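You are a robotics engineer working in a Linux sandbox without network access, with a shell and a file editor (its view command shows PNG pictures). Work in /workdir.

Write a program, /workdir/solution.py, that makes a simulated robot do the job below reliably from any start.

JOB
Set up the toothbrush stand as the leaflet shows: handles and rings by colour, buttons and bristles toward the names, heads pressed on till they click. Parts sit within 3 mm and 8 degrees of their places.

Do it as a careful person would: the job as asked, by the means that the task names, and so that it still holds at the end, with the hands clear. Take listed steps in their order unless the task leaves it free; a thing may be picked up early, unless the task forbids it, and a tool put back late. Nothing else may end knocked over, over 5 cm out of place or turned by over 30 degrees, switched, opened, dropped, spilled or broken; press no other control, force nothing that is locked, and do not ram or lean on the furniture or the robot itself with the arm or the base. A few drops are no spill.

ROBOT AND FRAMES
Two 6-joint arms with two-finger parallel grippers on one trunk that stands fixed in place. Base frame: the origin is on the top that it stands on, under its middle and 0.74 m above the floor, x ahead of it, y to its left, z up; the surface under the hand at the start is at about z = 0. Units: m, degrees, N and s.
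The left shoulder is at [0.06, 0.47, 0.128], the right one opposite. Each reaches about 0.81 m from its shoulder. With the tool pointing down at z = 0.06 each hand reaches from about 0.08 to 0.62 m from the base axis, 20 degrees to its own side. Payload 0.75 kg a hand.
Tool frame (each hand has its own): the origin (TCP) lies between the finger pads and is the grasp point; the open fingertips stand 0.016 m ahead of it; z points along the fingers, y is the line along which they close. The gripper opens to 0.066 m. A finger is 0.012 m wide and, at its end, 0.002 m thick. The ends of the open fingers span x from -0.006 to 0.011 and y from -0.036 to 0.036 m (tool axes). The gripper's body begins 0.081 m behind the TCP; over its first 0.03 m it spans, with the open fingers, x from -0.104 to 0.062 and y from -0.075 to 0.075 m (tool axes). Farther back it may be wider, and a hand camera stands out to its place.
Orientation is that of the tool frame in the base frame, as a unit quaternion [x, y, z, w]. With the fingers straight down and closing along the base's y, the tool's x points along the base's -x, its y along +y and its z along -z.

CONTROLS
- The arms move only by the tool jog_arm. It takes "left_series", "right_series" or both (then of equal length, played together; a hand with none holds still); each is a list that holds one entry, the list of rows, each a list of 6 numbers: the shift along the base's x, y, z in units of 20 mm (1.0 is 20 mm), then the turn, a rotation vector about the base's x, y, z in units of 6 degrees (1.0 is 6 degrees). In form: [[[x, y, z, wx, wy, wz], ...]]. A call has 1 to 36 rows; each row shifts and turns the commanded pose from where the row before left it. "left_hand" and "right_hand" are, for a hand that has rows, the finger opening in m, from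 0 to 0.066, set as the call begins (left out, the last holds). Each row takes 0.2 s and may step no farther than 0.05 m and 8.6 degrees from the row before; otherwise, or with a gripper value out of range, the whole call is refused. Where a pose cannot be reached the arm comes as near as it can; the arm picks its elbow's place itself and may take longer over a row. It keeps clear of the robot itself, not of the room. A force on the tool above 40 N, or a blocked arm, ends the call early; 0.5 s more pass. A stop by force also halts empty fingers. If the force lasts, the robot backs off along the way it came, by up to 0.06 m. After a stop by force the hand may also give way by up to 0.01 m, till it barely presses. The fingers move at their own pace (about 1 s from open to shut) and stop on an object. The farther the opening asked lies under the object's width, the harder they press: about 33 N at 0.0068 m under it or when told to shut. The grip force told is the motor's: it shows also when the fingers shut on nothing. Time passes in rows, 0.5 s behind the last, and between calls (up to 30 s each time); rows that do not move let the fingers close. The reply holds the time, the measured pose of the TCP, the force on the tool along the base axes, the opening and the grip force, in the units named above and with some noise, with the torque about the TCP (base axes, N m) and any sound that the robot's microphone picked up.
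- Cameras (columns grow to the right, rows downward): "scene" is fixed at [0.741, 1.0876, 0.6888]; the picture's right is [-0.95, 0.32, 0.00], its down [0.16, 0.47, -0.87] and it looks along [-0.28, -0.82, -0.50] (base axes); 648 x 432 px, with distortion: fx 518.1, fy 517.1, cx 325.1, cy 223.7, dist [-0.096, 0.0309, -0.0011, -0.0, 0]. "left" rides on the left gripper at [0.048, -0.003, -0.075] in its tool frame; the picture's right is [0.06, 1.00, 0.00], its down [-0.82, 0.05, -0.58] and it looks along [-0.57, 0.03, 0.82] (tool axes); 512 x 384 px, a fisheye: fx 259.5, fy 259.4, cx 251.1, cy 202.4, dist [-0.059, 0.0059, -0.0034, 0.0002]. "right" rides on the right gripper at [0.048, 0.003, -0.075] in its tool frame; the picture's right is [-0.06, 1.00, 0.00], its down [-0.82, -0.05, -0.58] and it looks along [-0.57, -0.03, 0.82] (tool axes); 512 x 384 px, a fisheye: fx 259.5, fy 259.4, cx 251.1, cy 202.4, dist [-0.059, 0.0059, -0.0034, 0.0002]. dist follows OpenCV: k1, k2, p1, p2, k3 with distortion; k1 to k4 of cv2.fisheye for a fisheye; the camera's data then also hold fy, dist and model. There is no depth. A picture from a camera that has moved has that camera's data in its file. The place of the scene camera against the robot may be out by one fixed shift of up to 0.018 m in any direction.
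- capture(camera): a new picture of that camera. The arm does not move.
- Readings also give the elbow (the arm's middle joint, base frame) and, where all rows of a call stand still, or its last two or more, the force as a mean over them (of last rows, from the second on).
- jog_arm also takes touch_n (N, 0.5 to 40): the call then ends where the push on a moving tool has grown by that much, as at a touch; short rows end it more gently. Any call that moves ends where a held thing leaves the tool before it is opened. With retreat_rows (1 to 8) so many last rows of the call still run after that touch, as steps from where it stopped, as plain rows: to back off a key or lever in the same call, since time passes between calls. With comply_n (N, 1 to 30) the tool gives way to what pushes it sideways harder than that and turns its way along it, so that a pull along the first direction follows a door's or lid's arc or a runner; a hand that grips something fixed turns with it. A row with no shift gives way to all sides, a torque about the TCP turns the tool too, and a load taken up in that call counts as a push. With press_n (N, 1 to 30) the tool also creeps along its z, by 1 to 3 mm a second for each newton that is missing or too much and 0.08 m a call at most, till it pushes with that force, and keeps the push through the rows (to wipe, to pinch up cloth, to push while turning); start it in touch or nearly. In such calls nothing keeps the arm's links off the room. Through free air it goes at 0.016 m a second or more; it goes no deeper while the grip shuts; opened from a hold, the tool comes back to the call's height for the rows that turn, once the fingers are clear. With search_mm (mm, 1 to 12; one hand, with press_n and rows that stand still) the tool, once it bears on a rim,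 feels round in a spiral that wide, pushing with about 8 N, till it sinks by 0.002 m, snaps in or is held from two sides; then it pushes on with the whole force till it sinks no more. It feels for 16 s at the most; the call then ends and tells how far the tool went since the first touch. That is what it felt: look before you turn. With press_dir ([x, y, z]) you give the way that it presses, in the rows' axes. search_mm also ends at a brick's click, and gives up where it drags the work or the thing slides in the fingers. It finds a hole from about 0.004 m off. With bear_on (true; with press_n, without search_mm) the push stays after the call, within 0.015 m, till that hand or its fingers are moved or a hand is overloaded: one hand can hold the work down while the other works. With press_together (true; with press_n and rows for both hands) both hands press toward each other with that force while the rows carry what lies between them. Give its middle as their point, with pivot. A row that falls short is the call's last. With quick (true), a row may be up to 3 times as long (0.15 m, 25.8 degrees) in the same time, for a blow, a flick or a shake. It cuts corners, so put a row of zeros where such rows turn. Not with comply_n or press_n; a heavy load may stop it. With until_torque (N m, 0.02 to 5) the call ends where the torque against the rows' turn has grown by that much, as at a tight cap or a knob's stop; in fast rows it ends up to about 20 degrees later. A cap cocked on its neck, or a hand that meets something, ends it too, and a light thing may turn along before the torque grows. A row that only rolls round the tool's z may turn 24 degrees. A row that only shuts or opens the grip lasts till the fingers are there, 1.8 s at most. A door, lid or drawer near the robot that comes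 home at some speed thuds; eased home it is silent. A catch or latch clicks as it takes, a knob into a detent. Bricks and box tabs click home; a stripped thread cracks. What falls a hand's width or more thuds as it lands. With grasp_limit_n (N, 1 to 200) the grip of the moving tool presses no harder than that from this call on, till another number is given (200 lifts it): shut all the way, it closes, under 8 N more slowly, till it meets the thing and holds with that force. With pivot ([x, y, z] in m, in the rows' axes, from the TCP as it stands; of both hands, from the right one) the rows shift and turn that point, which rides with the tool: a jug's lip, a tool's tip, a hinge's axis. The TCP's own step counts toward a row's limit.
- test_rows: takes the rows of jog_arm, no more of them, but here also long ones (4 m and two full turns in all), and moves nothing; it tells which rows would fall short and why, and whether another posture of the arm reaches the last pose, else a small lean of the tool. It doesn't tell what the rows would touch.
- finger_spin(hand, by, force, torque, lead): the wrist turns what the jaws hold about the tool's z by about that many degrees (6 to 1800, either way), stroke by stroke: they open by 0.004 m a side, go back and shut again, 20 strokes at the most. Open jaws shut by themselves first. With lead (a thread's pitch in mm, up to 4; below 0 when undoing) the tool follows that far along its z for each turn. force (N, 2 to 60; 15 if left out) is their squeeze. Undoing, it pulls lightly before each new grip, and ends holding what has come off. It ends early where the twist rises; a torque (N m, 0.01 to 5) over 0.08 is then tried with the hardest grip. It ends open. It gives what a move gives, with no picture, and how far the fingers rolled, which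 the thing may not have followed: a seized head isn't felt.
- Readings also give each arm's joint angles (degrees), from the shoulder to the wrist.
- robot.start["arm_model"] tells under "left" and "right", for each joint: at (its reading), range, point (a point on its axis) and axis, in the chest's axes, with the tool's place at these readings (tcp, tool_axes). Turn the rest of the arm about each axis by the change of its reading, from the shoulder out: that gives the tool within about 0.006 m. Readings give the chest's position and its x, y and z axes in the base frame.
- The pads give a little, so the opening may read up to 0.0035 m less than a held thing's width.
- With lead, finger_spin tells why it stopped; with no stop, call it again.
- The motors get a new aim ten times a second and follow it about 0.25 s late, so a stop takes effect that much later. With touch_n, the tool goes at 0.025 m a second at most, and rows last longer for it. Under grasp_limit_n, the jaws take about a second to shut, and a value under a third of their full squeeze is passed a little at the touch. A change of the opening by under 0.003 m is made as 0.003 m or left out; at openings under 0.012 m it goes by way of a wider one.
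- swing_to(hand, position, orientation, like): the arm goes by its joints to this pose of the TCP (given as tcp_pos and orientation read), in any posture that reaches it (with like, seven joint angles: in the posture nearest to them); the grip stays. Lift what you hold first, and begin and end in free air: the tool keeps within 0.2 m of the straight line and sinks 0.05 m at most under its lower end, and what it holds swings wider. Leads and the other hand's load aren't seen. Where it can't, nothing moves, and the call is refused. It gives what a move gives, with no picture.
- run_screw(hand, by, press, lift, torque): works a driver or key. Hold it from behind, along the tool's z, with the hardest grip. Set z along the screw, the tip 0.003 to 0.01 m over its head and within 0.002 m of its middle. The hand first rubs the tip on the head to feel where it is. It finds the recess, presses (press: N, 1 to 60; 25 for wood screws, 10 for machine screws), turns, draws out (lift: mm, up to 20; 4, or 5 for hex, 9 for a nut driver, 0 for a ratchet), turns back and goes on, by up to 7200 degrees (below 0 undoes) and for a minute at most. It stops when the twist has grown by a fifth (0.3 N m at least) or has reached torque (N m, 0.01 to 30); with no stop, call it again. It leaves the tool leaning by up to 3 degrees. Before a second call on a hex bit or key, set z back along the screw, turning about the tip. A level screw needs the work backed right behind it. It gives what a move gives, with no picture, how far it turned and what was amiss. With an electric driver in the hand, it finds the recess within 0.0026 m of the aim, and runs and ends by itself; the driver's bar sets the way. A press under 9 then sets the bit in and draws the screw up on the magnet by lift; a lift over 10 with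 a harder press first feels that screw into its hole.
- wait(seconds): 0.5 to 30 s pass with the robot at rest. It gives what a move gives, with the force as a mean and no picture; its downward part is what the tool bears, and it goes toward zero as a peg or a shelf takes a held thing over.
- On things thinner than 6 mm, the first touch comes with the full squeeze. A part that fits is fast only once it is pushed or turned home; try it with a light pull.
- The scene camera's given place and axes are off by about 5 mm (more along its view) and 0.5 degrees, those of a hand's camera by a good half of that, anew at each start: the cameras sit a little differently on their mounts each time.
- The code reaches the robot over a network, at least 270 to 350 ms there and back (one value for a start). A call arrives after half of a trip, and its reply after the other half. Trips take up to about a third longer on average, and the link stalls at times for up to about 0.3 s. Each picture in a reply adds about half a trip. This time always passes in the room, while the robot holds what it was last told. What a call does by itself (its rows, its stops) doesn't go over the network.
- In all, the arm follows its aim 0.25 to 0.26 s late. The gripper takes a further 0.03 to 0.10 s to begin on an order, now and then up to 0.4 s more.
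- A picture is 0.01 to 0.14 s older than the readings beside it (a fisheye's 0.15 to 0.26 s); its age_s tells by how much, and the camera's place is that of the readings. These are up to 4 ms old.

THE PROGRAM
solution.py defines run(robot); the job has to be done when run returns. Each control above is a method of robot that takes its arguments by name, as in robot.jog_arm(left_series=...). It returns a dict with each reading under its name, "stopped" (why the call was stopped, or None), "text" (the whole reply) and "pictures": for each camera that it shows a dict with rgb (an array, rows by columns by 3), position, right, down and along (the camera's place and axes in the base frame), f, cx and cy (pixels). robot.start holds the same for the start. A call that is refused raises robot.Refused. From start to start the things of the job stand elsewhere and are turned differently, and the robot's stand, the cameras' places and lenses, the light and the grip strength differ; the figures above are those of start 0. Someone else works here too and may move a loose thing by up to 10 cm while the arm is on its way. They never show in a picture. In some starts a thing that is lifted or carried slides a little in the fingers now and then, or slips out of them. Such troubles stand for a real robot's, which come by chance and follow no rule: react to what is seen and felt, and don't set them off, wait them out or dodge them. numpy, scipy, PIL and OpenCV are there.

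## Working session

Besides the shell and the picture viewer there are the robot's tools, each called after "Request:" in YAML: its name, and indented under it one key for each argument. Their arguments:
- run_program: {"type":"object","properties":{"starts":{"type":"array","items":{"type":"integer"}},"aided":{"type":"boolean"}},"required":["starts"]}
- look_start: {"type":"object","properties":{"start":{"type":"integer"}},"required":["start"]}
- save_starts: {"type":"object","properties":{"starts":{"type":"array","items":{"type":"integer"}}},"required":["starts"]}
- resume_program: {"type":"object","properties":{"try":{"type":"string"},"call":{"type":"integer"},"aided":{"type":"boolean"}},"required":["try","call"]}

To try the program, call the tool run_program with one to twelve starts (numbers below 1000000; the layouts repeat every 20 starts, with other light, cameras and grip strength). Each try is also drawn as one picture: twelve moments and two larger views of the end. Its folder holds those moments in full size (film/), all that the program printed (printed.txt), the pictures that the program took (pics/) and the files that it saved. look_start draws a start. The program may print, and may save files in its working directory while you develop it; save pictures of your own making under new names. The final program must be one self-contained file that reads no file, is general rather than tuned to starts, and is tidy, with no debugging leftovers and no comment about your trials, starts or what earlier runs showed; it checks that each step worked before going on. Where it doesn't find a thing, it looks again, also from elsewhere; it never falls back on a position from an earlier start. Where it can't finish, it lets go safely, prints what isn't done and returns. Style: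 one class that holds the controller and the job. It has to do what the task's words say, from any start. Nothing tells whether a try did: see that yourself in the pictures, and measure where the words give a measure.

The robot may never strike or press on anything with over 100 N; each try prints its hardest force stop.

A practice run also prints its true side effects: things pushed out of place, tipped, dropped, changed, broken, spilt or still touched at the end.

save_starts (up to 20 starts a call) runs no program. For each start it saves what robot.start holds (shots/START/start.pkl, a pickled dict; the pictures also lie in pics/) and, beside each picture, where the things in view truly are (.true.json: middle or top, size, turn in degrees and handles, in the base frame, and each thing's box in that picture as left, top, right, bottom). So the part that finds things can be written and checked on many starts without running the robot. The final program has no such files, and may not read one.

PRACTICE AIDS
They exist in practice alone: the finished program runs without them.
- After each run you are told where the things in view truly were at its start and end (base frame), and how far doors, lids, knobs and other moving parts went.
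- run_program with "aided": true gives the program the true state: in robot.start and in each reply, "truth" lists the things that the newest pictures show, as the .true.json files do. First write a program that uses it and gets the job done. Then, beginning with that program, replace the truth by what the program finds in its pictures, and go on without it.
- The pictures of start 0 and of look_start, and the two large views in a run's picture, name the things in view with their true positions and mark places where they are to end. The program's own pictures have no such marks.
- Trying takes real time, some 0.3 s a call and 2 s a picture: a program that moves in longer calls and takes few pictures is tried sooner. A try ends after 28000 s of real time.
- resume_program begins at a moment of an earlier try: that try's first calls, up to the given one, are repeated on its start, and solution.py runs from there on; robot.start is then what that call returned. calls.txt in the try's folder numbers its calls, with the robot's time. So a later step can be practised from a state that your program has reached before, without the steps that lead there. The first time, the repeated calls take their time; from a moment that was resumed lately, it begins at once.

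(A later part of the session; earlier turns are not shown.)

```bash
cd /workdir && for r in 92 85; do echo == $r; sed -n '/study head0/,$p' runs/024_start$r/trace.txt | sed 's/leaf:. //; s/bloc:. //; s/boar:. //; s/[a-z]ring:. //g; s/[a-z]hand:. //g; s/ head.:[FT] / /g; s/ head.:[-+][^ ]*//g' | grep -v "let_go\|study\|recover" | cut -c1-190; done
```

```text
== 92
   #18 r stan:F(0.62,1.00,1.00,148,1)e[4,3,0]y1 head0:F(0.75,0.63)e[8,3,0]y-3 head2:F
   #19 r stan:F(0.33,1.00,0.99,85,1)e[4,3,0]y1 head0:F(0.81,0.45)e[8,2,0]y-0 head2:F
   in_place head0 False [ 600.8 -122.8    0.3    5.8] 2 e[8,2,0]y-0
   plan head0 right relay [0.28 0.03] pitch 20 w 0.011 worth 0.92
51 [159s] pick head0 
   #20 r head0:F(0.83,0.39)e[8,2,0]y-1
   #21 r head0:F(0.85,0.51)e[8,2,-1]y-1 head2:T
   #22 r head0:F(0.94,0.99,0.85,107,5)e[8,2,-1]y-1 head2:F
   shut 0.01 27.1
   #23 r head0*:F(0.79,0.99,0.90,92,1)e[8,2,-2]y1q0.77/0.00 head2:T
   plan head0* right relay [0.27 0.04] pitch 20 w None worth 0.53
63 [183s] set_down head0* 
   #24 r stan:F(0.53,0.98,0.98,203,8)e[4,3,0]y1 cup:F head0*:F(0.73,0.99,0.83,85,0)e[3,5,-3]y1q0.75/0.00
   #25 l stan:F(0.70,1.00,1.00,259,1)e[4,3,0]y1 cup:F head0*:F(0.66,0.99,0.87,75,1)e[4,5,-1]y1q0.85/0.00
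   #26 r stan:F(0.26,1.00,0.92,116,6)e[4,3,0]y1 cup:F head0*:H()e[5,5,-1]y1
   #27 r stan:F(0.43,0.89,0.95,140,7)e[4,3,0]y1 cup:F
   in_place head1 False [ 664.1 -124.4    0.9    6.4] 3 e[9,2,0]y0
   plan head1 right relay [0.27 0.1 ] pitch 30 w 0.011 worth 0.91
77 [236s] pick head1 
   #28 r head1:F(0.83,0.32)e[9,2,0]y-0
   #29 r head1:F(0.80,0.39)e[8,2,-2]y0
   #30 r head1:F(1.00,1.00,0.68,92,4)e[8,2,-1]y1
   shut 0.01 27.2
   #31 r head1*:F(0.79,0.97,0.73,78,0)e[8,1,-2]y-0q0.74/0.00
   plan head1* right relay [0.27 0.11] pitch 32 w None worth 0.51
93 [262s] set_down head1* 
   #32 r stan:F(0.60,1.00,1.00,217,6)e[4,3,0]y1 head1*:F(0.83,0.99,0.96,103,5)e[3,7,-3]y0q0.85/0.00
SETBACK 95 no free way for the left arm
   plan head1* right relay [0.27 0.1 ] pitch 32 w None worth 0.51
95 [277s] set_down head1* 
   #33 r cup:F head1*:F(0.69,1.00,0.90,94,0)e[6,5,-3]y-0q0.75/0.00
   #34 l stan:F(0.86,1.00,1.00,277,2)e[4,3,0]y1 head1*:F()e[4,4,0]y-0q0.56/0.74
SETBACK 99 no free way for the left arm
   #35 r head1*:F(0.75,0.99,0.94,101,4)e[10,3,0]y-3t62/63q0.73/0.00 head2:F(0.83,0.32)e[9,4,0]y-1
   in_place head2 False [ 586.2 -125.1    0.8    6.3] 2 e[9,4,0]y-1
   plan head2 right relay [0.27 0.11] pitch 45 w 0.009 worth -1.46
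102 [331s] pick head2 
   #36 r head1*:G(0.85,0.54,0.26,41,-1)e[16,-2,50]y128t14/0q0.26/0.43 head2:F(0.43,0.99,0.73,65,4)e[9,4,0]y-6 head3:F
   #37 r head1*:F(0.30,0.69,0.62,41,8)e[18,0,10]y128t14/0q0.30/0.50 head2:F(0.43,1.00,0.64,46,3)e[10,4,0]y-6 head3:F
   #38 r head1*:T(0.00,0.00,0.14,4,-1)e[17,0,-26]y128t14/0q0.07/0.15 head2:F(0.91,0.87,0.70,130,8)e[10,4,-1]y-6 head3:F
   shut 0.0112 26.9
   #39 r head1*:G(0.43,0.29,0.33,24,-1)e[15,-3,-37]y124t15/2q0.32/0.37 head2*:F(0.71,0.84,0.89,133,1)e[9,2,-1]y-9t2/2q0.75/0.00 head3:F
   plan head2* right relay [0.27 0.22] pitch 45 w None worth -0.85
114 [365s] set_down head2* 
   #40 r head1*:G(0.38,0.00,0.08,6,-1)e[3,14,-37]y123t15/1q0.03/0.44 head2*:F(0.68,0.92,0.83,124,3)e[3,6,-1]y-9q0.63/0.00
   #41 l stan:F(0.36,1.00,1.00,156,7)e[4,3,0]y1 head1*:G(0.38,0.00,0.22,9,-1)e[3,14,-37]y122t15/1q0.21/0.37 head2*:F(0.40,1.00,1.00,35,3)e[3,5,0]y-9q0.95/0.00 bhand:+71~3.9 yhand:-147~2.5 th
   #42 l stan:F(0.57,1.00,0.99,147,7)e[4,3,0]y1 head1*:H()e[3,14,-37]y122t15/1 head2*:H(0.00,0.00)e[3,5,0]y-9q0.00/0.00 bhand:+3~2.1
   #43 l stan:F(0.44,1.00,1.00,119,7)e[4,3,0]y1 head1*:T(0.00,0.00,0.27,7,-1)e[3,14,-38]y122t15/1q0.25/0.26 head2*:F()e[4,7,-2]y-9t8/1q0.00/0.56
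   #44 r head1*:G(0.35,0.00,0.22,15,-1)e[4,17,-37]y122t21/6q0.08/0.09 head2*:H()e[4,7,-2]y-9t1/6
   #45 r head1*:G(0.00,0.00,0.09,3,-1)e[55,53,37]y-13t21/93q0.02/0.06 phand:+34~6.8
   in_place head3 False [ 583.8 -126.     0.2    6.2] 3 e[9,4,0]y-1
   plan head3 right relay [0.27 0.12] pitch 45 w 0.009 worth -1.45
134 [451s] pick head3 
   #46 r head1*:G(0.88,0.45,0.23,33,-1)e[8,-5,51]y103t13/0q0.28/0.45 head3:F(0.46,1.00,0.88,76,1)e[8,4,0]y-1
   #47 r head1*:G(0.82,0.68,0.48,68,-1)e[13,-3,8]y103t14/0q0.30/0.48 head3:F(0.30,0.98,0.62,45,2)e[8,4,0]y-1
   #48 r head1*:T(0.00,0.00,0.19,5,-1)e[13,-4,-24]y103t15/0q0.11/0.21 head3:F(0.38,0.51,0.70,87,3)e[9,3,0]y-1
   shut 0.0114 27.2
   #49 r head1*:G(0.43,0.29,0.38,26,-1)e[13,-4,-38]y105t16/2q0.37/0.39 head3*:F(0.36,0.69,0.86,100,2)e[9,3,0]y1t3/2q0.56/0.00
   plan head3* right relay [0.27 0.11] pitch 47 w None worth -0.87
146 [482s] set_down head3* 
   #50 r cup:F head1*:G(0.40,0.00,0.10,7,-1)e[12,9,-38]y105t16/0q0.09/0.41 head2:G(1.00,0.16)e[55,42,32]y-144t0/93 head3*:F(0.22,0.86,0.83,98,3)e[5,5,-1]y2q0.51/0.00 phand:-7~6.7
   #51 l stan:F(0.65,1.00,1.00,189,1)e[4,3,0]y1 head1*:G(0.36,0.09,0.17,12,-1)e[12,9,-39]y105t16/0q0.17/0.33 head3*:F(0.48,1.00,0.82,33,1)e[3,4,-1]y2q0.79/0.76
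   #52 l stan:F(0.69,0.98,1.00,171,4)e[4,3,0]y1 head1*:H()e[12,9,-39]y105t16/0 head3*:H(0.23,0.99)e[3,4,-1]y2q0.00/0.43
   #53 l stan:F(0.52,1.00,1.00,174,7)e[4,3,0]y1 head1*:G(0.52,0.00,0.07,3,-1)e[12,9,-39]y106t16/0q0.07/0.14 head3*:H(0.00,0.00)e[3,4,-1]y3q0.00/0.52
   #54 l stan:F(0.59,1.00,0.99,190,2)e[4,3,0]y1 head1*:F()e[-2,5,-46]y107t26/0q0.12/0.88 head2:G(1.00,0.00)e[55,42,32]y-144t0/93 head3*:F()e[4,3,-1]y3q0.72/0.85
   #55 r head1*:G(0.00,0.00,0.10,6,-1)e[-1,5,-45]y107t26/1q0.11/0.12 head2:G(0.54,0.08)e[55,42,32]y-144t0/93 head3*:H()e[5,4,-1]y3
SETBACK 162 something is not where it was
   find head2 False 1 score 0.52 [0.271 0.219 0.   ] 
   find head2 True 2 score 0.69 [0.219 0.211 0.   ] e[4,37,32]y-52t0/93
   plan head3* right relay [ 0.31 -0.19] pitch 47 w None worth -1.01
164 [589s] set_down head3* 
   #57 r cup:F head1*:G(0.37,0.16,0.13,12,-1)e[4,4,-46]y106t26/2q0.17/0.39 head3*:F()e[11,5,-1]y2t4/2q0.42/0.60
   #58 l head1*:G(0.75,0.00,0.11,8,-1)e[3,4,-45]y107t26/2q0.10/0.28 head3*:F()e[6,4,-1]y3t3/2q0.45/0.80
   #59 l head1*:G(0.74,0.01,0.42,20,-1)e[3,4,-45]y107t26/2q0.39/0.53 head3*:T(0.00,0.00,0.92,12,-1)e[6,4,0]y3t3/2q0.81/0.00
   #60 l head1*:G(0.62,0.17,0.08,4,-1)e[3,3,-45]y107t26/2q0.07/0.26 head3*:F(0.00,0.00,0.90,18,3)e[6,4,-1]y4t3/2q0.82/0.00
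   #61 r cup:F head1*:G(0.00,0.00,0.18,8,-1)e[2,4,-44]y107t27/1q0.26/0.25 head3*:H()e[6,4,0]y3
   #62 r cup:F head1*:G(0.67,0.69,0.35,53,-1)e[2,2,-2]y108t27/0q0.42/0.49
END 186 62 669s
== 85
   #19 l stan:F(0.78,1.00,1.00,207,4)e[0,-2,0]y0 cup:F head0:F(0.92,0.44)e[3,0,0]y0 head2:F
   #20 l cup:F head0:F(0.92,0.43)e[3,0,0]y-0 head2:F
   in_place head0 False [ 569.7 -118.2    0.4  -59.2] 2 e[3,0,0]y-0
   plan head0 left relay [ 0.3  -0.01] pitch 10 w 0.011 worth 1.20
53 [150s] pick head0 
   #21 l stan:F(0.60,1.00,1.00,162,1)e[0,-2,0]y0 cup:F head0:F(0.93,0.32)e[3,-1,0]y0 head2:F
   #22 l stan:F(0.45,1.00,1.00,134,1)e[0,-2,0]y0 cup:F head0:F(0.90,0.35)e[3,-1,0]y1 head2:F
   #23 l stan:F(0.38,1.00,1.00,117,1)e[0,-2,0]y0 cup:F head0:F(0.88,0.33)e[2,-1,0]y1 head2:F
   shut 0.0099 32.8
   #24 l stan:F(0.55,1.00,0.99,155,0)e[0,-2,0]y0 cup:F head0*:F(0.67,0.22)e[2,-1,-1]y0q0.80/0.00 head2:F head0*:-0~2.0
   plan head0* left relay [0.27 0.05] pitch 8 w None worth 0.70
65 [173s] set_down head0* 
   #25 l head0*:T(0.84,0.36)e[0,-2,0]y1q0.60/0.00 head0*:-1~2.0
   TEXT 70 ['stopped in row 11 (right hand): the force on the tool passed its limit at 46 N (the readings are from after the stop); the commanded pose is now the measured one']
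SETBACK 70 the right arm was stopped: stopped in row 11 (right hand): the force on the tool passed its limit at 46 N (the readings are from after the stop); the commanded pose is now the mea
   plan head0* left relay [ 0.32 -0.01] pitch 8 w None worth 0.70
70 [194s] set_down head0* 
   #26 l head0*:F(0.63,0.27)e[-1,-1,0]y1q0.81/0.00 head0*:+2~2.0
   #27 r head0*:F(0.48,0.98,0.66,48,0)e[1,-1,0]y1q0.64/0.65
   #28 l head0*:H()e[0,0,0]y1
   #29 l stan:F(0.27,1.00,1.00,84,5)e[0,-2,0]y0
   in_place head1 False [ 568.5 -120.3    0.4  -59. ] 3 e[2,-2,0]y0
   plan head1 left relay [ 0.31 -0.1 ] pitch 20 w 0.011 worth 1.15
86 [244s] pick head1 
   #30 l stan:F(0.91,0.99,0.99,243,2)e[0,-2,0]y0 cup:F head1:F(0.92,0.34)e[2,-2,0]y0
   #31 l stan:F(0.75,1.00,1.00,220,2)e[0,-2,0]y0 cup:F head1:F(0.94,0.33)e[2,-2,0]y0
   #32 l stan:F(0.52,1.00,1.00,163,2)e[0,-2,0]y0 cup:F head1:F(0.98,0.99,0.81,98,3)e[2,-2,0]y0 head3:F
   shut 0.0099 33.1
   #33 l stan:F(0.88,1.00,1.00,248,1)e[0,-2,0]y0 cup:F head1*:F(0.80,0.98,0.92,87,2)e[2,-2,-1]y-1q0.81/0.00
   plan head1* left relay [ 0.26 -0.09] pitch 19 w None worth 0.70
99 [266s] set_down head1* 
   #34 l head1*:F(0.88,0.50,0.83,79,2)e[0,-1,-1]y-0q0.63/0.00
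   #35 r stan:F(0.29,1.00,1.00,112,3)e[0,-2,0]y0 head1*:F(0.56,0.78,0.80,60,2)e[0,-2,1]y-0q0.78/0.75
   #36 l head1*:H()e[-1,-1,1]y-1
   #37 l
   in_place head2 False [ 567.8 -127.2    0.3  -59. ] 3 e[2,-1,0]y-0
   plan head2 left relay [ 0.41 -0.16] pitch 45 w 0.009 worth -1.27
115 [312s] pick head2 
   #38 l stan:F(0.98,1.00,1.00,258,3)e[0,-2,0]y0 cup:F head2:F(0.83,0.99,0.86,86,6)e[2,-1,-1]y0
   #39 l stan:F(0.93,0.98,1.00,257,1)e[0,-2,0]y0 cup:F head2:F(1.00,0.94,0.72,104,4)e[2,-1,0]y0
   #40 l stan:F(0.77,0.95,0.98,223,1)e[0,-2,0]y0 cup:F head2:F(1.00,0.82,0.79,133,2)e[2,-1,0]y0
   shut 0.0112 33.1
   #41 l stan:F(0.84,0.98,1.00,245,1)e[0,-2,0]y0 cup:F head2*:F(0.76,0.78,0.74,113,2)e[1,-1,1]y0q0.67/0.00 head3:T
   plan head2* left relay [0.23 0.11] pitch 46 w None worth -0.68
131 [342s] set_down head2* 
   #42 l head1:F head2*:G(0.69,0.76,0.50,81,-1)e[7,2,2]y2t2/23q0.41/0.51
   #43 r stan:F(0.21,1.00,0.98,97,5)e[0,-2,0]y0 head2*:F()e[11,3,3]y2t3/23q0.35/0.56
   #44 r head2*:F()e[8,3,1]y3t10/23q0.46/0.59
   #45 l head1:F head2*:H()e[9,3,0]y4t0/19
   #46 l head2:T
   in_place head3 False [ 576.2 -120.3    0.7  -58.5] 2 e[4,-2,-1]y1
   plan head3 left relay [ 0.45 -0.08] pitch 45 w 0.009 worth -1.29
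150 [425s] pick head3 
   #47 l cup:F head3:F(0.94,0.93,0.79,89,9)e[3,-2,-1]y1
   #48 l cup:F head3:F(1.00,0.94,0.63,93,4)e[3,-2,-1]y1
   #49 l cup:F head3:F(1.00,0.86,0.84,143,4)e[3,-2,-1]y1
   shut 0.0112 33.2
   #50 l cup:F head3*:F(0.70,0.78,0.86,117,1)e[3,-3,-1]y0q0.67/0.00
   plan head3* left relay [ 0.37 -0.18] pitch 45 w None worth -0.68
164 [454s] set_down head3* 
   #51 l head3*:F(0.70,0.90,0.80,107,4)e[-1,-2,-1]y1q0.76/0.00
   #52 r head3*:F(0.30,0.98,0.89,16,2)e[-2,-1,1]y1q0.80/0.00
   #53 r stan:F(0.77,0.69,0.75,138,10)e[-1,-2,0]y0 head3*:F(0.27,0.99,0.97,29,0)e[-2,-2,0]y2q0.91/0.00
   #54 l head3*:H()e[-2,-2,0]y2
   #55 l head3:F
END 182 55 528s
```

```bash
cd /workdir && wc -l src/*.py && cat dev/build.sh && cat src/10_base.py src/27_grips.py
```

```text
   228 src/10_base.py
   251 src/20_shapes.py
    90 src/25_colours.py
    60 src/27_grips.py
   420 src/30_filter.py
   344 src/40_finding.py
   251 src/50_motion.py
    85 src/55_looking.py
   262 src/57_tracking.py
   139 src/60_planning.py
   215 src/70_handling.py
   117 src/80_job.py
  2462 total
#!/bin/bash
# usage: dev/build.sh [extra files]  -> solution.py
cd /workdir && cat src/*.py "$@" > solution.py && python3 -c "import ast;ast.parse(open('solution.py').read())" && wc -l solution.py
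"""Sets up the family toothbrush stand: handles, rings, heads and cup, in the leaflet's order."""
from itertools import product
from types import SimpleNamespace as Record

import cv2
import numpy as np
from scipy import ndimage
from scipy.optimize import linear_sum_assignment
from scipy.spatial import ConvexHull
from scipy.spatial.transform import Rotation

DEG = np.pi / 180
UP = np.array([0.0, 0.0, 1.0])
HANDS = ('left', 'right')
OTHER = {'left': 'right', 'right': 'left'}
OPEN = 0.066


class Setback(Exception):
    """A step did not work out and may be tried anew."""


# ---------------------------------------------------------------- poses

def unit(v):
    return v / np.maximum(np.linalg.norm(v, axis=-1, keepdims=True), 1e-12)


def turn(w):
    """Rotation matrix of a rotation vector."""
    return cv2.Rodrigues(np.asarray(w, float))[0]


def turn_of(R):
    """Rotation vector of a rotation matrix."""
    return Rotation.from_matrix(R).as_rotvec()


def about(axis, angle):
    """Rotation matrices about a coordinate axis, for one angle or many."""
    angle = np.asarray(angle, float)
    i, j = (axis + 1) % 3, (axis + 2) % 3
    R = np.zeros(angle.shape + (3, 3))
    R[..., axis, axis] = 1
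    R[..., i, i] = R[..., j, j] = np.cos(angle)
    R[..., j, i] = np.sin(angle)
    R[..., i, j] = -R[..., j, i]
    return R


def pose(p=(0, 0, 0), R=np.eye(3)):
    """Homogeneous matrices of places and rotations."""
    p, R = np.asarray(p, float), np.asarray(R, float)
    T = np.zeros(np.broadcast_shapes(p.shape[:-1], R.shape[:-2]) + (4, 4))
    T[..., :3, :3], T[..., :3, 3], T[..., 3, 3] = R, p, 1
    return T


def inverse(T):
    R = np.swapaxes(T[..., :3, :3], -1, -2)
    return pose(-(R @ T[..., :3, 3:])[..., 0], R)


def carry(T, points):
    return np.asarray(points, float) @ np.swapaxes(T[..., :3, :3], -1, -2) + (
        T[..., None, :3, 3] if T.ndim > 2 else T[:3, 3])


def shifted(T, d):
    T = T.copy()
    T[..., :3, 3] += d
    return T


def nudged(T, d):
    """The pose shifted by d[:3] and turned about its own origin by d[3:]."""
    return pose(T[:3, 3] + d[:3], turn(d[3:]) @ T[:3, :3])


def gap(A, B):
    """The nudge that takes pose A to pose B."""
    return np.r_[B[:3, 3] - A[:3, 3], turn_of(B[:3, :3] @ A[:3, :3].T)]


def upright(p, yaw=0.0):
    return pose(p, about(2, yaw))


def yaw_of(T):
    return np.arctan2(T[1, 0] - T[0, 1], T[0, 0] + T[1, 1])


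def tilt_of(T):
    return np.arccos(np.clip(T[2, 2], -1, 1))


def wrap(a):
    return (a + np.pi) % (2 * np.pi) - np.pi


def hand_axes(heading, pitch):
    """Tool axes with the fingers down, leant by pitch toward heading; the camera looks that way."""
    return about(2, heading) @ about(1, np.pi - np.asarray(pitch))


# ---------------------------------------------------------------- the arms

SHOULDER = {'left': np.array([0.06, 0.47, 0.128]), 'right': np.array([0.06, -0.47, 0.128])}
JOINT_SIGNS = {'left': np.array([-1, 1, 1, -1, 1, -1]), 'right': np.ones(6)}
JOINT_RANGE = np.array([[-175, -104, 2, -175, -105, -175], [175, 70, 178, 175, 126, 175]]) * DEG
UPPER_ARM = np.array([0.05955, 0.0, 0.3])
FOREARM = 0.3
WRIST = 0.1998


def chain(hand, q):
    """Tool pose, elbow, wrist and the six joint axes at joint angles q (one set or many)."""
    q = np.asarray(q, float)
    waist = about(2, q[..., 0])
    elbow = SHOULDER[hand] + waist @ about(1, q[..., 1]) @ UPPER_ARM
    forearm = waist @ about(1, q[..., 1] + q[..., 2])
    wrist = elbow + FOREARM * forearm[..., 2]
    rolled = forearm @ about(2, q[..., 3])
    R = rolled @ about(1, q[..., 4]) @ about(2, q[..., 5])
    axes = np.stack([waist[..., 2], waist[..., 1], waist[..., 1],
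                     forearm[..., 2], rolled[..., 1], R[..., 2]], -2)
    return pose(wrist + WRIST * R[..., 2], R), elbow, wrist, axes


def forward(hand, q):
    return chain(hand, q)[0]


def jacobian(hand, q):
    T, elbow, wrist, axes = chain(hand, q)
    pivots = np.array([SHOULDER[hand], SHOULDER[hand], elbow, wrist, wrist, wrist])
    return np.vstack([np.cross(axes, T[:3, 3] - pivots).T, axes.T])


def backward(hand, T, bend=1):
    """Joint angles for tool poses, with the wrist bent to the given side; NaN beyond reach."""
    w = T[..., :3, 3] - WRIST * T[..., :3, 2] - SHOULDER[hand]
    upper, offset = np.linalg.norm(UPPER_ARM), np.arctan2(UPPER_ARM[0], UPPER_ARM[2])
    d = np.linalg.norm(w, axis=-1)
    d = np.where((d < upper + FOREARM) & (d > 0.02), d, np.nan)
    waist = np.arctan2(w[..., 1], w[..., 0])
    shoulder = (np.arctan2(np.hypot(w[..., 0], w[..., 1]), w[..., 2]) - offset
                - np.arccos((upper ** 2 + d * d - FOREARM ** 2) / (2 * upper * d)))
    elbow = offset + np.pi - np.arccos((upper ** 2 + FOREARM ** 2 - d * d) / (2 * upper * FOREARM))
    M = np.swapaxes(about(2, waist) @ about(1, shoulder + elbow), -1, -2) @ T[..., :3, :3]
    return np.stack([waist, shoulder, elbow,
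                     np.arctan2(bend * M[..., 1, 2], bend * M[..., 0, 2]),
                     bend * np.arccos(np.clip(M[..., 2, 2], -1, 1)),
                     np.arctan2(bend * M[..., 2, 1], -bend * M[..., 2, 0])], -1)


def joints_near(hand, T, q, firmness=1e-4):
    """Joint angles that reach pose T from the posture q; damped where the arm is singular."""
    weight = np.array([1, 1, 1, 0.15, 0.15, 0.15])
    for _ in range(5):
        J = jacobian(hand, q) * weight[:, None]
        miss = gap(forward(hand, q), T) * weight
        q = q + np.linalg.solve(J.T @ J + firmness ** 2 * np.eye(6), J.T @ miss)
    return q


def weight_torque(hand, q):
    """The torque of the arm's own weight about each joint."""
    T, elbow, wrist, axes = chain(hand, q)
    base = SHOULDER[hand]
    masses = np.array([0.79, 0.32, 0.41, 0.115, 0.9])
    centres = np.array([base + 0.65 * (elbow - base), elbow + 0.35 * (wrist - elbow),
                        elbow + 0.85 * (wrist - elbow), wrist + 0.045 * T[:3, 2],
                        wrist + T[:3, :3] @ [-0.012, 0, 0.085]])
    borne = np.triu(np.ones((6, 5)), -1) * masses
    pivots = np.array([base, base, elbow, wrist, wrist, wrist])
    moments = borne @ centres - borne.sum(1)[:, None] * pivots
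    return (axes * np.cross(moments, -9.81 * UP)).sum(1)


# ---------------------------------------------------------------- cameras

def pixels(view, X):
    """Pixels of points given in the camera's axes."""
    X = np.asarray(X, float)
    k = view.dist
    if view.fisheye:
        r = np.maximum(np.hypot(X[..., 0], X[..., 1]), 1e-12)
        t = np.minimum(np.arctan2(r, X[..., 2]), 1.5)
        s = t * t
        m = X[..., :2] * (t * (1 + s * (k[0] + s * (k[1] + s * (k[2] + s * k[3])))) / r)[..., None]
    else:
        m = np.clip(X[..., :2] / np.maximum(X[..., 2:], 1e-3), -1.5, 1.5)
        x, y = m[..., 0], m[..., 1]
        s = x * x + y * y
        m = m * (1 + s * (k[0] + s * (k[1] + s * k[4])))[..., None] + np.stack(
            [2 * k[2] * x * y + k[3] * (s + 2 * x * x), k[2] * (s + 2 * y * y) + 2 * k[3] * x * y], -1)
    return m * view.focal + view.centre


def project(view, points):
    return pixels(view, carry(inverse(view.T), points))


def rays(view, uv):
    """Directions, in base axes, in which these pixels look."""
    goal = (np.asarray(uv, float) - view.centre) / view.focal
    m = goal.copy()
    for _ in range(8):
        t = np.maximum(np.linalg.norm(m, axis=-1, keepdims=True), 1e-9)
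        X = np.concatenate([m * np.sin(t) / t, np.cos(t)] if view.fisheye else [m, np.ones_like(t)], -1)
        m += goal - (pixels(view, X) - view.centre) / view.focal
    return unit(X) @ view.T[:3, :3].T


def on_level(view, uv, z):
    """Where the rays of these pixels meet the level z."""
    d, eye = rays(view, uv), view.T[:3, 3]
    return eye + d * ((z - eye[2]) / np.minimum(d[..., 2], -1e-3))[..., None]


def sample(image, uv):
    """Bilinear samples of an image at pixels of any array shape; zero outside."""
    flat = np.asarray(uv, np.float32).reshape(-1, 2)
    grid = np.zeros((-(-max(len(flat), 1) // 512) * 512, 2), np.float32)
    grid[:len(flat)] = flat
    found = cv2.remap(image, grid.reshape(-1, 512, 2), None, cv2.INTER_LINEAR)
    return found.reshape((len(grid),) + image.shape[2:])[:len(flat)].reshape(np.shape(uv)[:-1] + image.shape[2:])


# ---------------------------------------------------------------- ways to hold the parts

# For each grip: its height on the part, the width there, the step of its headings round the part,
# its pitches against the part's axis, and what speaks against it.
GRIPS = {'handle': [(0.088, 0.028, 15, range(-90, 91, 15), 0)],
         'ring': [(0.004, 0.018, 15, range(-90, 91, 10), 0)],
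         'head': [(0.066, 0.011, 180, range(-60, 81, 10), 0),
                  (0.028, 0.009, 15, (-90, -75, -60, -45, 45, 60, 75, 90), 1.1)],
         'cup': [(0.05, 0.051, 15, range(-60, 76, 15), 0)]}
# The opening with which a part is held, and the least one with which the fingers can pass it.
OPENINGS = {'handle': (0.027, 0.039), 'ring': (0.016, 0.028), 'head': (0.009, 0.021), 'cup': (0.051, OPEN)}
# How far a part can slide along its axis and still be held.
SLIP = {'handle': 0.028, 'ring': 0.006, 'head': 0.010, 'cup': 0.020}
SQUEEZE = {'handle': 200, 'ring': 200, 'head': 200, 'cup': 22}
BEST_PITCH = {'handle': 15 * DEG, 'ring': 5 * DEG, 'head': 10 * DEG, 'cup': 15 * DEG}
# How far over its seat a part first has to fit, how far aside it may be there, and how hard it may be pressed.
ENTRY = {'handle': 0.020, 'ring': 0.008, 'head': SHAFT_TOP - HEAD_SEAT, 'cup': 0.020}
PLAY = {'handle': 0.0006, 'ring': 0.0012, 'head': 0.0018, 'cup': 0.0006}
PRESS = {'handle': 8, 'ring': 0, 'head': 36, 'cup': 12}
HOVER = 0.045
FACED = ('handle', 'head')
SPINS = upright(np.zeros(3), np.arange(0, 360, 15) * DEG)
RING_FLIPPED = pose(RING_HEIGHT * UP, about(0, np.pi))


def lowest(kind, T):
    """The height of a round part's lowest point."""
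    radius, z = PROFILES[kind].T
    return T[2, 3] + (z * T[2, 2] - radius * np.sin(tilt_of(T))).min()


def grasps(kind, T):
    """Tool poses in the frame of a part that rests at T, with their widths and what speaks against them."""
    rows, lying = [], tilt_of(T) > 15 * DEG
    for height, width, step, pitches, against in GRIPS[kind]:
        headings = np.arctan2(T[2, 1], T[2, 0]) + np.array([0, np.pi]) if lying else np.arange(90, 450, step) * DEG
        rows += [(height, width, heading, pitch * DEG, against) for heading in headings for pitch in pitches
                 if not (lying and step == 180)]
    height, width, heading, pitch, against = np.array(rows).T
    R = hand_axes(heading, pitch)
    depth = 0.004 + 0.005 * np.abs(np.sin(pitch)) * (kind != 'ring')
    tools = T @ pose(height[:, None] * UP - R @ PAD + depth[:, None] * R[..., 2], R)
    tips = carry(tools, PAD + np.array([[-0.005, 0, 0], [0.005, 0, 0]]))[..., 2].min(1)
    tools = shifted(tools, np.maximum(lowest(kind, T) + 0.001 - tips, 0)[:, None] * UP)
    return inverse(T) @ tools, width, against + 0.3 * np.abs(pitch - BEST_PITCH[kind]) + 0.25 * (pitch < 0) * (kind != 'ring')


def by_stem(kind, G):
    """Whether grasps G hold a head by its round stem, where it can rock between the pads."""
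    return (kind == 'head') & (G[..., 2, :] @ np.r_[PAD, 1] < 0.05)


def leaning(kind, G):
    """How a part leans as it is put on the table with grasps G: a ring falls flat from there by itself."""
    fingers = G[:, :3, 2]
    lean = np.clip(np.arccos(-fingers[:, 2:].clip(-1, 1)) - 45 * DEG, 0, 45 * DEG) * (kind == 'ring')
    R = Rotation.from_rotvec(lean * unit(np.cross(UP, fingers))).as_matrix()
    return pose((0.009 * np.sin(lean) + 0.004 * np.cos(lean)) * UP - 0.004 * R[..., 2], R)
```

```bash
cd /workdir && cat src/50_motion.py src/55_looking.py
```

```text
    # ------------------------------------------------------------ keeping clear

    def distances(self, hand, points, skip=(), skim=np.inf, beside=PARKED):
        """How far points are from the table, all on it and the other arm in the posture beside.

        A flat top more than skim under a point does not count.
        """
        opening = self.arms[OTHER[hand]].opening if self.arms[OTHER[hand]].load else OPEN
        balls = [POST_BALLS, np.vstack(self.robot_balls(OTHER[hand], beside, opening)) + [0, 0, 0, 0.01]]
        height = points[..., 2]
        room = np.where(height > skim, 1, height)
        for thing in self.things:
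            if thing in skip or any(one.hand == hand for one in [thing] + self.bases(thing)):
                continue
            if thing.kind in SLABS:
                size = SLABS[thing.kind]
                room = np.minimum(room, np.where(height - size[2] > skim, 1, box_distance(points, thing.T, size * [0.5, 0.5, 1])))
            elif thing.kind == 'leaflet':
                room = np.minimum(room, solid_distance(points, carry(thing.T, LEAFLET_BULK)) - 0.005)
            if thing.kind in PART_BALLS or thing.kind == 'board':
                balls.append(self.balls_of(thing))
        return np.minimum(room, ball_distance(points, np.vstack(balls)))

    def clearance(self, hand, q, opening, load=None, skip=(), grasping=False, beside=PARKED):
        """The least distance from the arm in postures q to anything else.

        load is (kind, pose in the tool's frame) of what it carries. When grasping, the fingertips
        may skim the table and the slabs.
        """
        q = np.atleast_2d(q)
        balls = tool_balls(opening)
        if load:
            balls = np.vstack([balls, np.c_[carry(load[1], PART_BALLS[load[0]][:, :3]), PART_BALLS[load[0]][:, 3]]])
        tool, (upper, fore) = carry(forward(hand, q), balls[:, :3]), arm_balls(hand, q)
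        points = np.concatenate([tool, upper, fore], 1)
        radii = np.r_[balls[:, 3], np.full(points.shape[1] - len(balls), LINK_RADIUS)]
        skim = np.where(grasping & (radii < 0.007), radii - 0.002, np.inf)
        from_base = np.linalg.norm(points[..., :2] - SHOULDER[hand][:2], axis=-1)
        ends = np.minimum(points[..., 1] - self.table[0, 1], self.table[1, 1] - points[..., 1]) + self.overhang
        unseen = np.where((from_base > 0.15) & (self.ceiling > 0), points[..., 2] - self.ceiling, 1)
        room = np.min([self.distances(hand, points, skip, skim, beside), ends, unseen], 0)
        # The robot guards against meeting itself by its own readings, and with a margin.
        read = carry(forward(hand, q - self.arms[hand].error[OFFSETS]), balls[:, :3])
        upper_arm = np.linalg.norm(tool[:, :, None] - upper[:, None], axis=-1).min(-1) - LINK_RADIUS
        itself = np.minimum(upper_arm - 0.019, base_distance(read - SHOULDER[hand] * [1, 1, 0]) - 0.017) - balls[:, 3]
        return np.nan_to_num(np.minimum((room - radii).min(1), 2 * itself.min(1)), nan=-1)

    def ease(self, hand, q):
        """How far postures are from the joints' ends, from singular ones and from those that could not be reached."""
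        barred = np.min([np.abs(q[..., :len(one)] - one).max(-1) - 8 * DEG for one in self.arms[hand].barred + [[np.inf]]], 0)
        q = q - self.arms[hand].error[OFFSETS]
        low = np.maximum(JOINT_RANGE[0] + 6 * DEG, np.array([-180, -180, 24, -180, 14, -180]) * DEG)
        high = JOINT_RANGE[1] - np.array([6, 5, 8, 6, 7, 6]) * DEG
        out = about(1, q[..., 1])[..., 0, :] @ UPPER_ARM + FOREARM * np.sin(q[..., 1] + q[..., 2])
        return np.nan_to_num(np.min([np.minimum(q - low, high - q).min(-1), (out - 0.1) / FOREARM, barred], 0), nan=-1)

    def load_of(self, hand):
        thing = self.arms[hand].load
        return (thing.kind, thing.T) if thing else None

    def route(self, hand, goal):
        """Postures that lead from here to the posture goal through free air; the way that it came is one choice."""
        start, weights = self.true_joints(hand), np.array([0.5, 0.5, 0.35, 0.12, 0.15, 0.06])

        def room(q):
            return self.clearance(hand, q, self.arms[hand].opening, self.load_of(hand), beside=self.arms[OTHER[hand]].q)

        def through(corners):
            legs = [np.linspace(a, b, int(np.linalg.norm((b - a) * weights) / 0.012) + 2)[1:]
                    for a, b in zip([start] + corners, corners + [goal])]
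            return np.vstack(legs)

        def shortfall(path):
            gone = np.cumsum(np.linalg.norm(np.diff(np.vstack([start, path]), axis=0) * weights, axis=1))
            wanted = np.minimum(np.minimum(ends[0] - 0.003 + 0.15 * gone, ends[1] - 0.003 + 0.15 * (gone[-1] - gone)), 0.03)
            return max((wanted - room(path)).max(), min(least_ease, 0) - 2 * DEG - self.ease(hand, path).min())

        def raised(q, lift):
            for inward in (0, 0.4, 0.8, 1.2):
                T = forward(hand, q)
                back = unit((SHOULDER[hand] - T[:3, 3]) * [1, 1, 0])
                above = backward(hand, shifted(T, lift * (UP + inward * back)))
                if self.ease(hand, above) > -3 * DEG:
                    return [above]
            return []

        options = [raised(start, a) * (a > 0) + raised(goal, b) * (b > 0) for a, b in (
            (0, 0), (0.05, 0), (0, 0.05), (0.05, 0.05), (0.12, 0.05), (0.05, 0.12), (0.12, 0.12), (0.2, 0.1),
            (0.1, 0.2), (0.2, 0.2), (0.28, 0.28))]
        trail = self.arms[hand].trail
        options += [trail[::-1][:n] + raised(goal, 0.1) for n in range(2, len(trail) + 1)]
        random, ends, least_ease = self.random, room([start, goal]), self.ease(hand, np.array([start, goal])).min() - DEG
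        for _ in range(150):
            middle = start + (goal - start) * random.uniform(0, 1, 6)
            middle[1:3] = random.uniform([-50, 45], [15, 100]) * DEG
            middle[4] = random.uniform(30, 100) * DEG
            options.append(raised(start, random.uniform(0.02, 0.15)) + [middle] + raised(goal, random.uniform(0.02, 0.15)))
        best = (0.012, None, None)
        for corners in options:
            path = through(corners)
            lacking = shortfall(path)
            if lacking < best[0] and room(path).min() > min(0.006, ends.min() - 0.004):
                best = (lacking, path, corners)
            if best[0] <= 0:
                break
        if best[1] is None:
            self.arms[hand].barred += [goal[:3]] * (goal is not PARKED)
            raise Setback(f'no free way for the {hand} arm')
        trail[:] = (trail + [start] + best[2] + [goal])[-16:]
        return best[1]

    # ------------------------------------------------------------ moving

    @staticmethod
    def friction(hand, q):
        """Half the band within which each joint's command may move without moving the joint."""
        return FRICTION + FRICTION_PER_LOAD * np.abs(weight_torque(hand, q))

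    def send(self, hand, aims, pace=0.04, rest=2, **options):
        """Plays commanded poses as rows, no row longer than pace."""
        arm, rows = self.arms[hand], []
        for aim in aims:
            d = gap(arm.aim, aim)
            n = int(max(np.linalg.norm(d[:3]) / pace, np.linalg.norm(d[3:]) / (8 * DEG))) + 1
            rows += [(d / n / np.array([0.02] * 3 + [6 * DEG] * 3)).tolist()] * n
            arm.aim = aim
        rows += [[0.0] * 6] * rest
        for i in range(0, len(rows), 36):
            try:
                self.take_reading(self.robot.jog_arm(**{hand + '_series': [rows[i:i + 36]]}, **options))
            except self.robot.Refused as refusal:
                self.guess_aim(hand)
                raise Setback(f'a move was refused: {refusal}')
            stopped = self.reading['stopped']
            if stopped:
                self.guess_aim(hand)
                arm.aim = self.read_pose(hand)
                self.overhang -= 0.015 * ('arm on something' in stopped and abs(self.reading[hand + '_elbow'][1]) > 0.5)
                raise Setback(f'the {hand} arm was stopped: {stopped}')
            if 'out of reach' in self.reading['text']:
                arm.barred += [self.posture_for(hand, arm.aim)] * (len(rows) > rest)
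                self.guess_aim(hand)
                raise Setback(f'the {hand} arm fell short')
            if self.has_dropped(hand):
                raise Setback(f'the {arm.load.name} slipped out')

    def guess_aim(self, hand):
        """Takes the commanded pose to be the one that holds the arm where it is, and learns its lag anew."""
        arm = self.arms[hand]
        arm.aim = forward(hand, arm.q - SAG * weight_torque(hand, arm.q))
        arm.lag, arm.doubt = np.tile([0.0, 1.0], (6, 1)), np.tile(np.diag([DEG ** 2, 0.3 ** 2]), (6, 1, 1))

    def has_dropped(self, hand):
        arm = self.arms[hand]
        return bool(arm.load) and (arm.opening < 0.003 or 'left the tool' in str(self.reading['stopped']))

    def follow(self, hand, path, pace=0.04, touching=False, push=np.zeros(6), **options):
        """Leads the joints along true postures, making up for their sag and their friction.

        push holds further torques for the joints. Unless the tool is touching something, what the
        joints then fall short by is learnt for the next move.
        """
        arm = self.arms[hand]
        before = last = arm.q
        way, aims = np.zeros(6), []
        for true in path:
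            q = true - self.joint_error(hand, true)
            moving = np.abs(q - last) > 0.02 * DEG
            way, last = np.where(moving, np.sign(q - last), way), np.where(moving, q, last)
            friction = self.friction(hand, q)
            lead = arm.lag[:, 0] + arm.lag[:, 1] * friction * way + SAG * (push - weight_torque(hand, q))
            aims.append(forward(hand, q + lead))
        self.send(hand, aims, pace, **options)
        if not touching:
            short, moved = q - arm.q, arm.q - before
            if np.abs(short).max() > 8 * DEG:
                self.guess_aim(hand)
                raise Setback(f'the {hand} arm did not arrive')
            slipped = np.sign(moved) * ((way == 0) & (np.abs(moved) > 0.3 * DEG))
            slope = np.c_[np.abs(way + slipped), friction * (way + slipped)]
            arm.doubt += np.diag([0.012 * np.abs(moved).max() + 0.03 * DEG, 0.02]) ** 2
            spread = np.einsum('jab,jb->ja', arm.doubt, slope)
            gain = spread / ((spread * slope).sum(1) + self.scatter(hand, q) ** 2)[:, None]
            arm.lag = arm.lag + gain * (short - arm.lag[:, 1] * friction * slipped)[:, None]
            arm.doubt -= gain[:, :, None] * spread[:, None]

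    def scatter(self, hand, q):
        """How far from its aim each joint comes to rest by chance."""
        return 0.08 * DEG + 0.2 * self.friction(hand, q)

    def posture_for(self, hand, T):
        """The true posture near the present one that puts the tool at T."""
        return joints_near(hand, nudged(T, -self.arms[hand].error[WANDER]), self.true_joints(hand))

    def line(self, hand, T, point=PAD, step=0.004, force=0.0, **options):
        """Moves the tool straight to T, there to push down with the given force.

        Each joint that moves adds scatter, so those that would help less than that in bringing the
        given point of the tool to its place are held still.
        """
        here, start = self.tool(hand), self.true_joints(hand)
        d = gap(here, T)
        n = int(max(np.linalg.norm(d[:3]) / step, np.linalg.norm(d[3:]) / (2 * DEG))) + 1
        parts = np.r_[0.1, np.arange(1, n + 1)] / n if n > 1 else np.ones(1)
        path = np.array([self.posture_for(hand, nudged(here, d * part)) for part in parts])
        J = lever(T[:3, :3] @ point) @ jacobian(hand, path[-1])
        matters = J * np.array([1, 1, 0.3, 0.03, 0.03, 0.02])[:, None]
        noise = np.square(matters * self.scatter(hand, start)).sum(0)
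        options_of_joints = []
        for used in JOINT_SETS:
            change = (start - path[-1]) * ~used
            change[used] = np.linalg.lstsq(matters[:, used], -matters @ change, rcond=None)[0]
            options_of_joints.append((np.square(matters @ change).sum() + noise[used].sum(), used, change))
        _, used, change = min(options_of_joints, key=lambda option: option[0])
        path = np.where(used, path + parts[:, None] * change, start)
        self.follow(hand, path, push=-force * J[2], **options)

    def miss(self, hand, T, point=PAD):
        """How far the given point of the tool is from where it is at pose T."""
        return carry(self.tool(hand), point) - carry(T, point)

    def settle(self, hand, T, point=PAD, tolerance=0.0004, tries=4):
        """Brings the tool to T, till the given point of it is over its place within tolerance."""
        arm = self.arms[hand]
        lag, held_up = arm.lag, True
        for attempt in range(tries):
            off = np.linalg.norm(self.miss(hand, T, point) * [1, 1, 0.3])
            if off < tolerance * (1 + attempt / tries) and np.linalg.norm(gap(self.tool(hand), T)[3:]) < 1.5 * DEG:
                return
            self.line(hand, T, point)
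            held_up &= self.miss(hand, T, point)[2] > 0.004
        if held_up:
            arm.lag = lag
            raise Setback(f'something is in the {hand} hand\'s way')

    def travel(self, hand, T):
        goal = backward(hand, T)
        if self.ease(hand, goal) < -4.5 * DEG:
            raise Setback(f'out of the {hand} arm\'s reach')
        self.go_to_posture(hand, goal)

    def go_to_posture(self, hand, goal):
        path, load = self.route(hand, goal), self.arms[hand].load
        if load and load.kind == 'head':
            load.unsure = True
        keep = np.unique(np.r_[np.arange(1, len(path), 2), len(path) - 2, len(path) - 1].clip(0))
        self.follow(hand, path[keep], rest=3)

    def fingers(self, hand, opening, force=200):
        self.send(hand, [], rest=6, grasp_limit_n=force, **{hand + '_hand': float(np.clip(opening, 0, OPEN))})

    # ------------------------------------------------------------ choosing where to look from

    def beside(self, hand):
        """The posture of the other arm while this one looks: it makes way unless it holds something."""
        other = self.arms[OTHER[hand]]
        return other.q if other.load else PARKED

    def sight(self, hand, cameras, points, skip=()):
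        """Which of the points the hand's camera would see from each of these poses."""
        view = self.arms[hand].view
        self.aim_view(view)
        mask, load = self.hand_mask(view, self.arms[hand].opening), self.load_of(hand)
        if load:
            balls = PART_BALLS[load[0]]
            self.draw_balls(mask, view, np.c_[carry(view.T @ inverse(self.mount(hand)) @ load[1], balls[:, :3]), balls[:, 3]])
        clear = cv2.erode(1 - mask.astype(np.float32), np.ones((25, 25)), borderValue=0)
        seen = sample(clear, pixels(view, carry(inverse(cameras), points))) > 0.5
        i, j = np.nonzero(seen)
        toward = cameras[i, :3, 3] - points[j]
        far, gone = np.linalg.norm(toward, axis=1), np.full(len(i), 0.004)
        for _ in range(12 if len(i) else 0):
            room = self.distances(hand, points[j] + toward * (gone / far)[:, None], skip, beside=self.beside(hand))
            seen[i, j] &= room > 0
            gone = np.minimum(gone + np.maximum(room, 0.006), far)
        return seen

    def viewpoint(self, hand, points, span, near=None, views=(), skip=(), normals=None):
        """A posture from which the camera sees the points well, and otherwise than in views.

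        It is close to the posture near, if one is given, and faces the points' normals, if they have any.
        """
        n, random, mount = 4500, self.random, self.mount(hand)
        home = self.true_joints(hand) if near is None else near
        R = hand_axes(random.uniform(-np.pi, np.pi, n), random.uniform(-35, 65, n) * DEG) @ about(0, random.normal(0, 0.2, n))
        R[::4] = Rotation.from_rotvec(random.normal(0, 0.2, (len(R[::4]), 3))).as_matrix() @ forward(hand, home)[:3, :3]
        ray = unit(np.c_[random.uniform(-0.5, 0.5, n), random.uniform(-0.55, -0.15, n), np.ones(n)]) @ mount[:3, :3].T
        reach = np.einsum('nij,nj->ni', R, mount[:3, 3] + ray * random.uniform(*span, (n, 1)))
        aimed = random.integers(len(points), size=n)
        tools = pose(points[aimed] - reach, R)
        cameras, q = tools @ mount, backward(hand, tools)
        toward = cameras[:, None, :3, 3] - points
        worth = np.exp(-(0.3 if near is None else 1) * np.linalg.norm((q - home) * [1, 1, 1, 0.6, 0.6, 0.3], axis=1))
        worth = worth[:, None] / (0.1 + np.linalg.norm(toward, axis=-1))
        toward = unit(toward)
        if normals is not None:
            worth = worth * np.clip((toward * normals).sum(-1) - 0.6, 0, 0.35)
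        for view in views:
            shown = sample(1 - view.blocked.astype(np.float32), project(view, points)) > 0.5
            worth = worth * (1 - 0.8 * shown * np.maximum((toward * unit(view.T[:3, 3] - points)).sum(-1), 0) ** 4)
        order = np.flatnonzero((self.ease(hand, q) > 0) & (worth.sum(1) > 0))
        order = order[np.argsort(-worth[order].sum(1) * random.uniform(0.4, 1, len(order)))][:400]
        if len(order):
            room = self.clearance(hand, q[order], self.arms[hand].opening, self.load_of(hand), beside=self.beside(hand))
            order = order[room > 0.02][:60]
        if not len(order):
            return None
        worth = (worth[order] * self.sight(hand, cameras[order], points, skip)).sum(1)
        return q[order[worth.argmax()]] if worth.max() > 0 else None

    def look(self, hand, points, span, **wishes):
        """Goes to a good viewpoint and takes a picture; None where there is none."""
        q = self.viewpoint(hand, points, span, **wishes)
        if q is None:
            return None
        if self.beside(hand) is PARKED:
            self.park(OTHER[hand])
        self.go_to_posture(hand, q)
        return self.capture(hand)

    def park(self, hand):
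        if np.abs(self.true_joints(hand) - PARKED).max() > 5 * DEG:
            self.go_to_posture(hand, PARKED)

    def rise(self, hand, height):
        """Lifts the tool straight up to this height, leaning it outward as far as its reach asks."""
        tool = self.tool(hand)
        axis = np.cross(unit((tool[:3, 3] - SHOULDER[hand]) * [1, 1, 0]), UP)
        lifted = [nudged(tool, np.r_[max(height - tool[2, 3], 0) * UP, axis * lean]) for lean in np.arange(0, 50, 5) * DEG]
        ease = self.ease(hand, backward(hand, np.array(lifted)))
        self.line(hand, lifted[np.minimum(ease, 0).argmax()], step=0.02)

    def table_points(self, spacing, margin=0.03):
        x, y = (np.arange(low + margin, high - margin, spacing) for low, high in self.table.T)
        return np.stack(np.meshgrid(x, y, [0.015]), -1).reshape(-1, 3)
```

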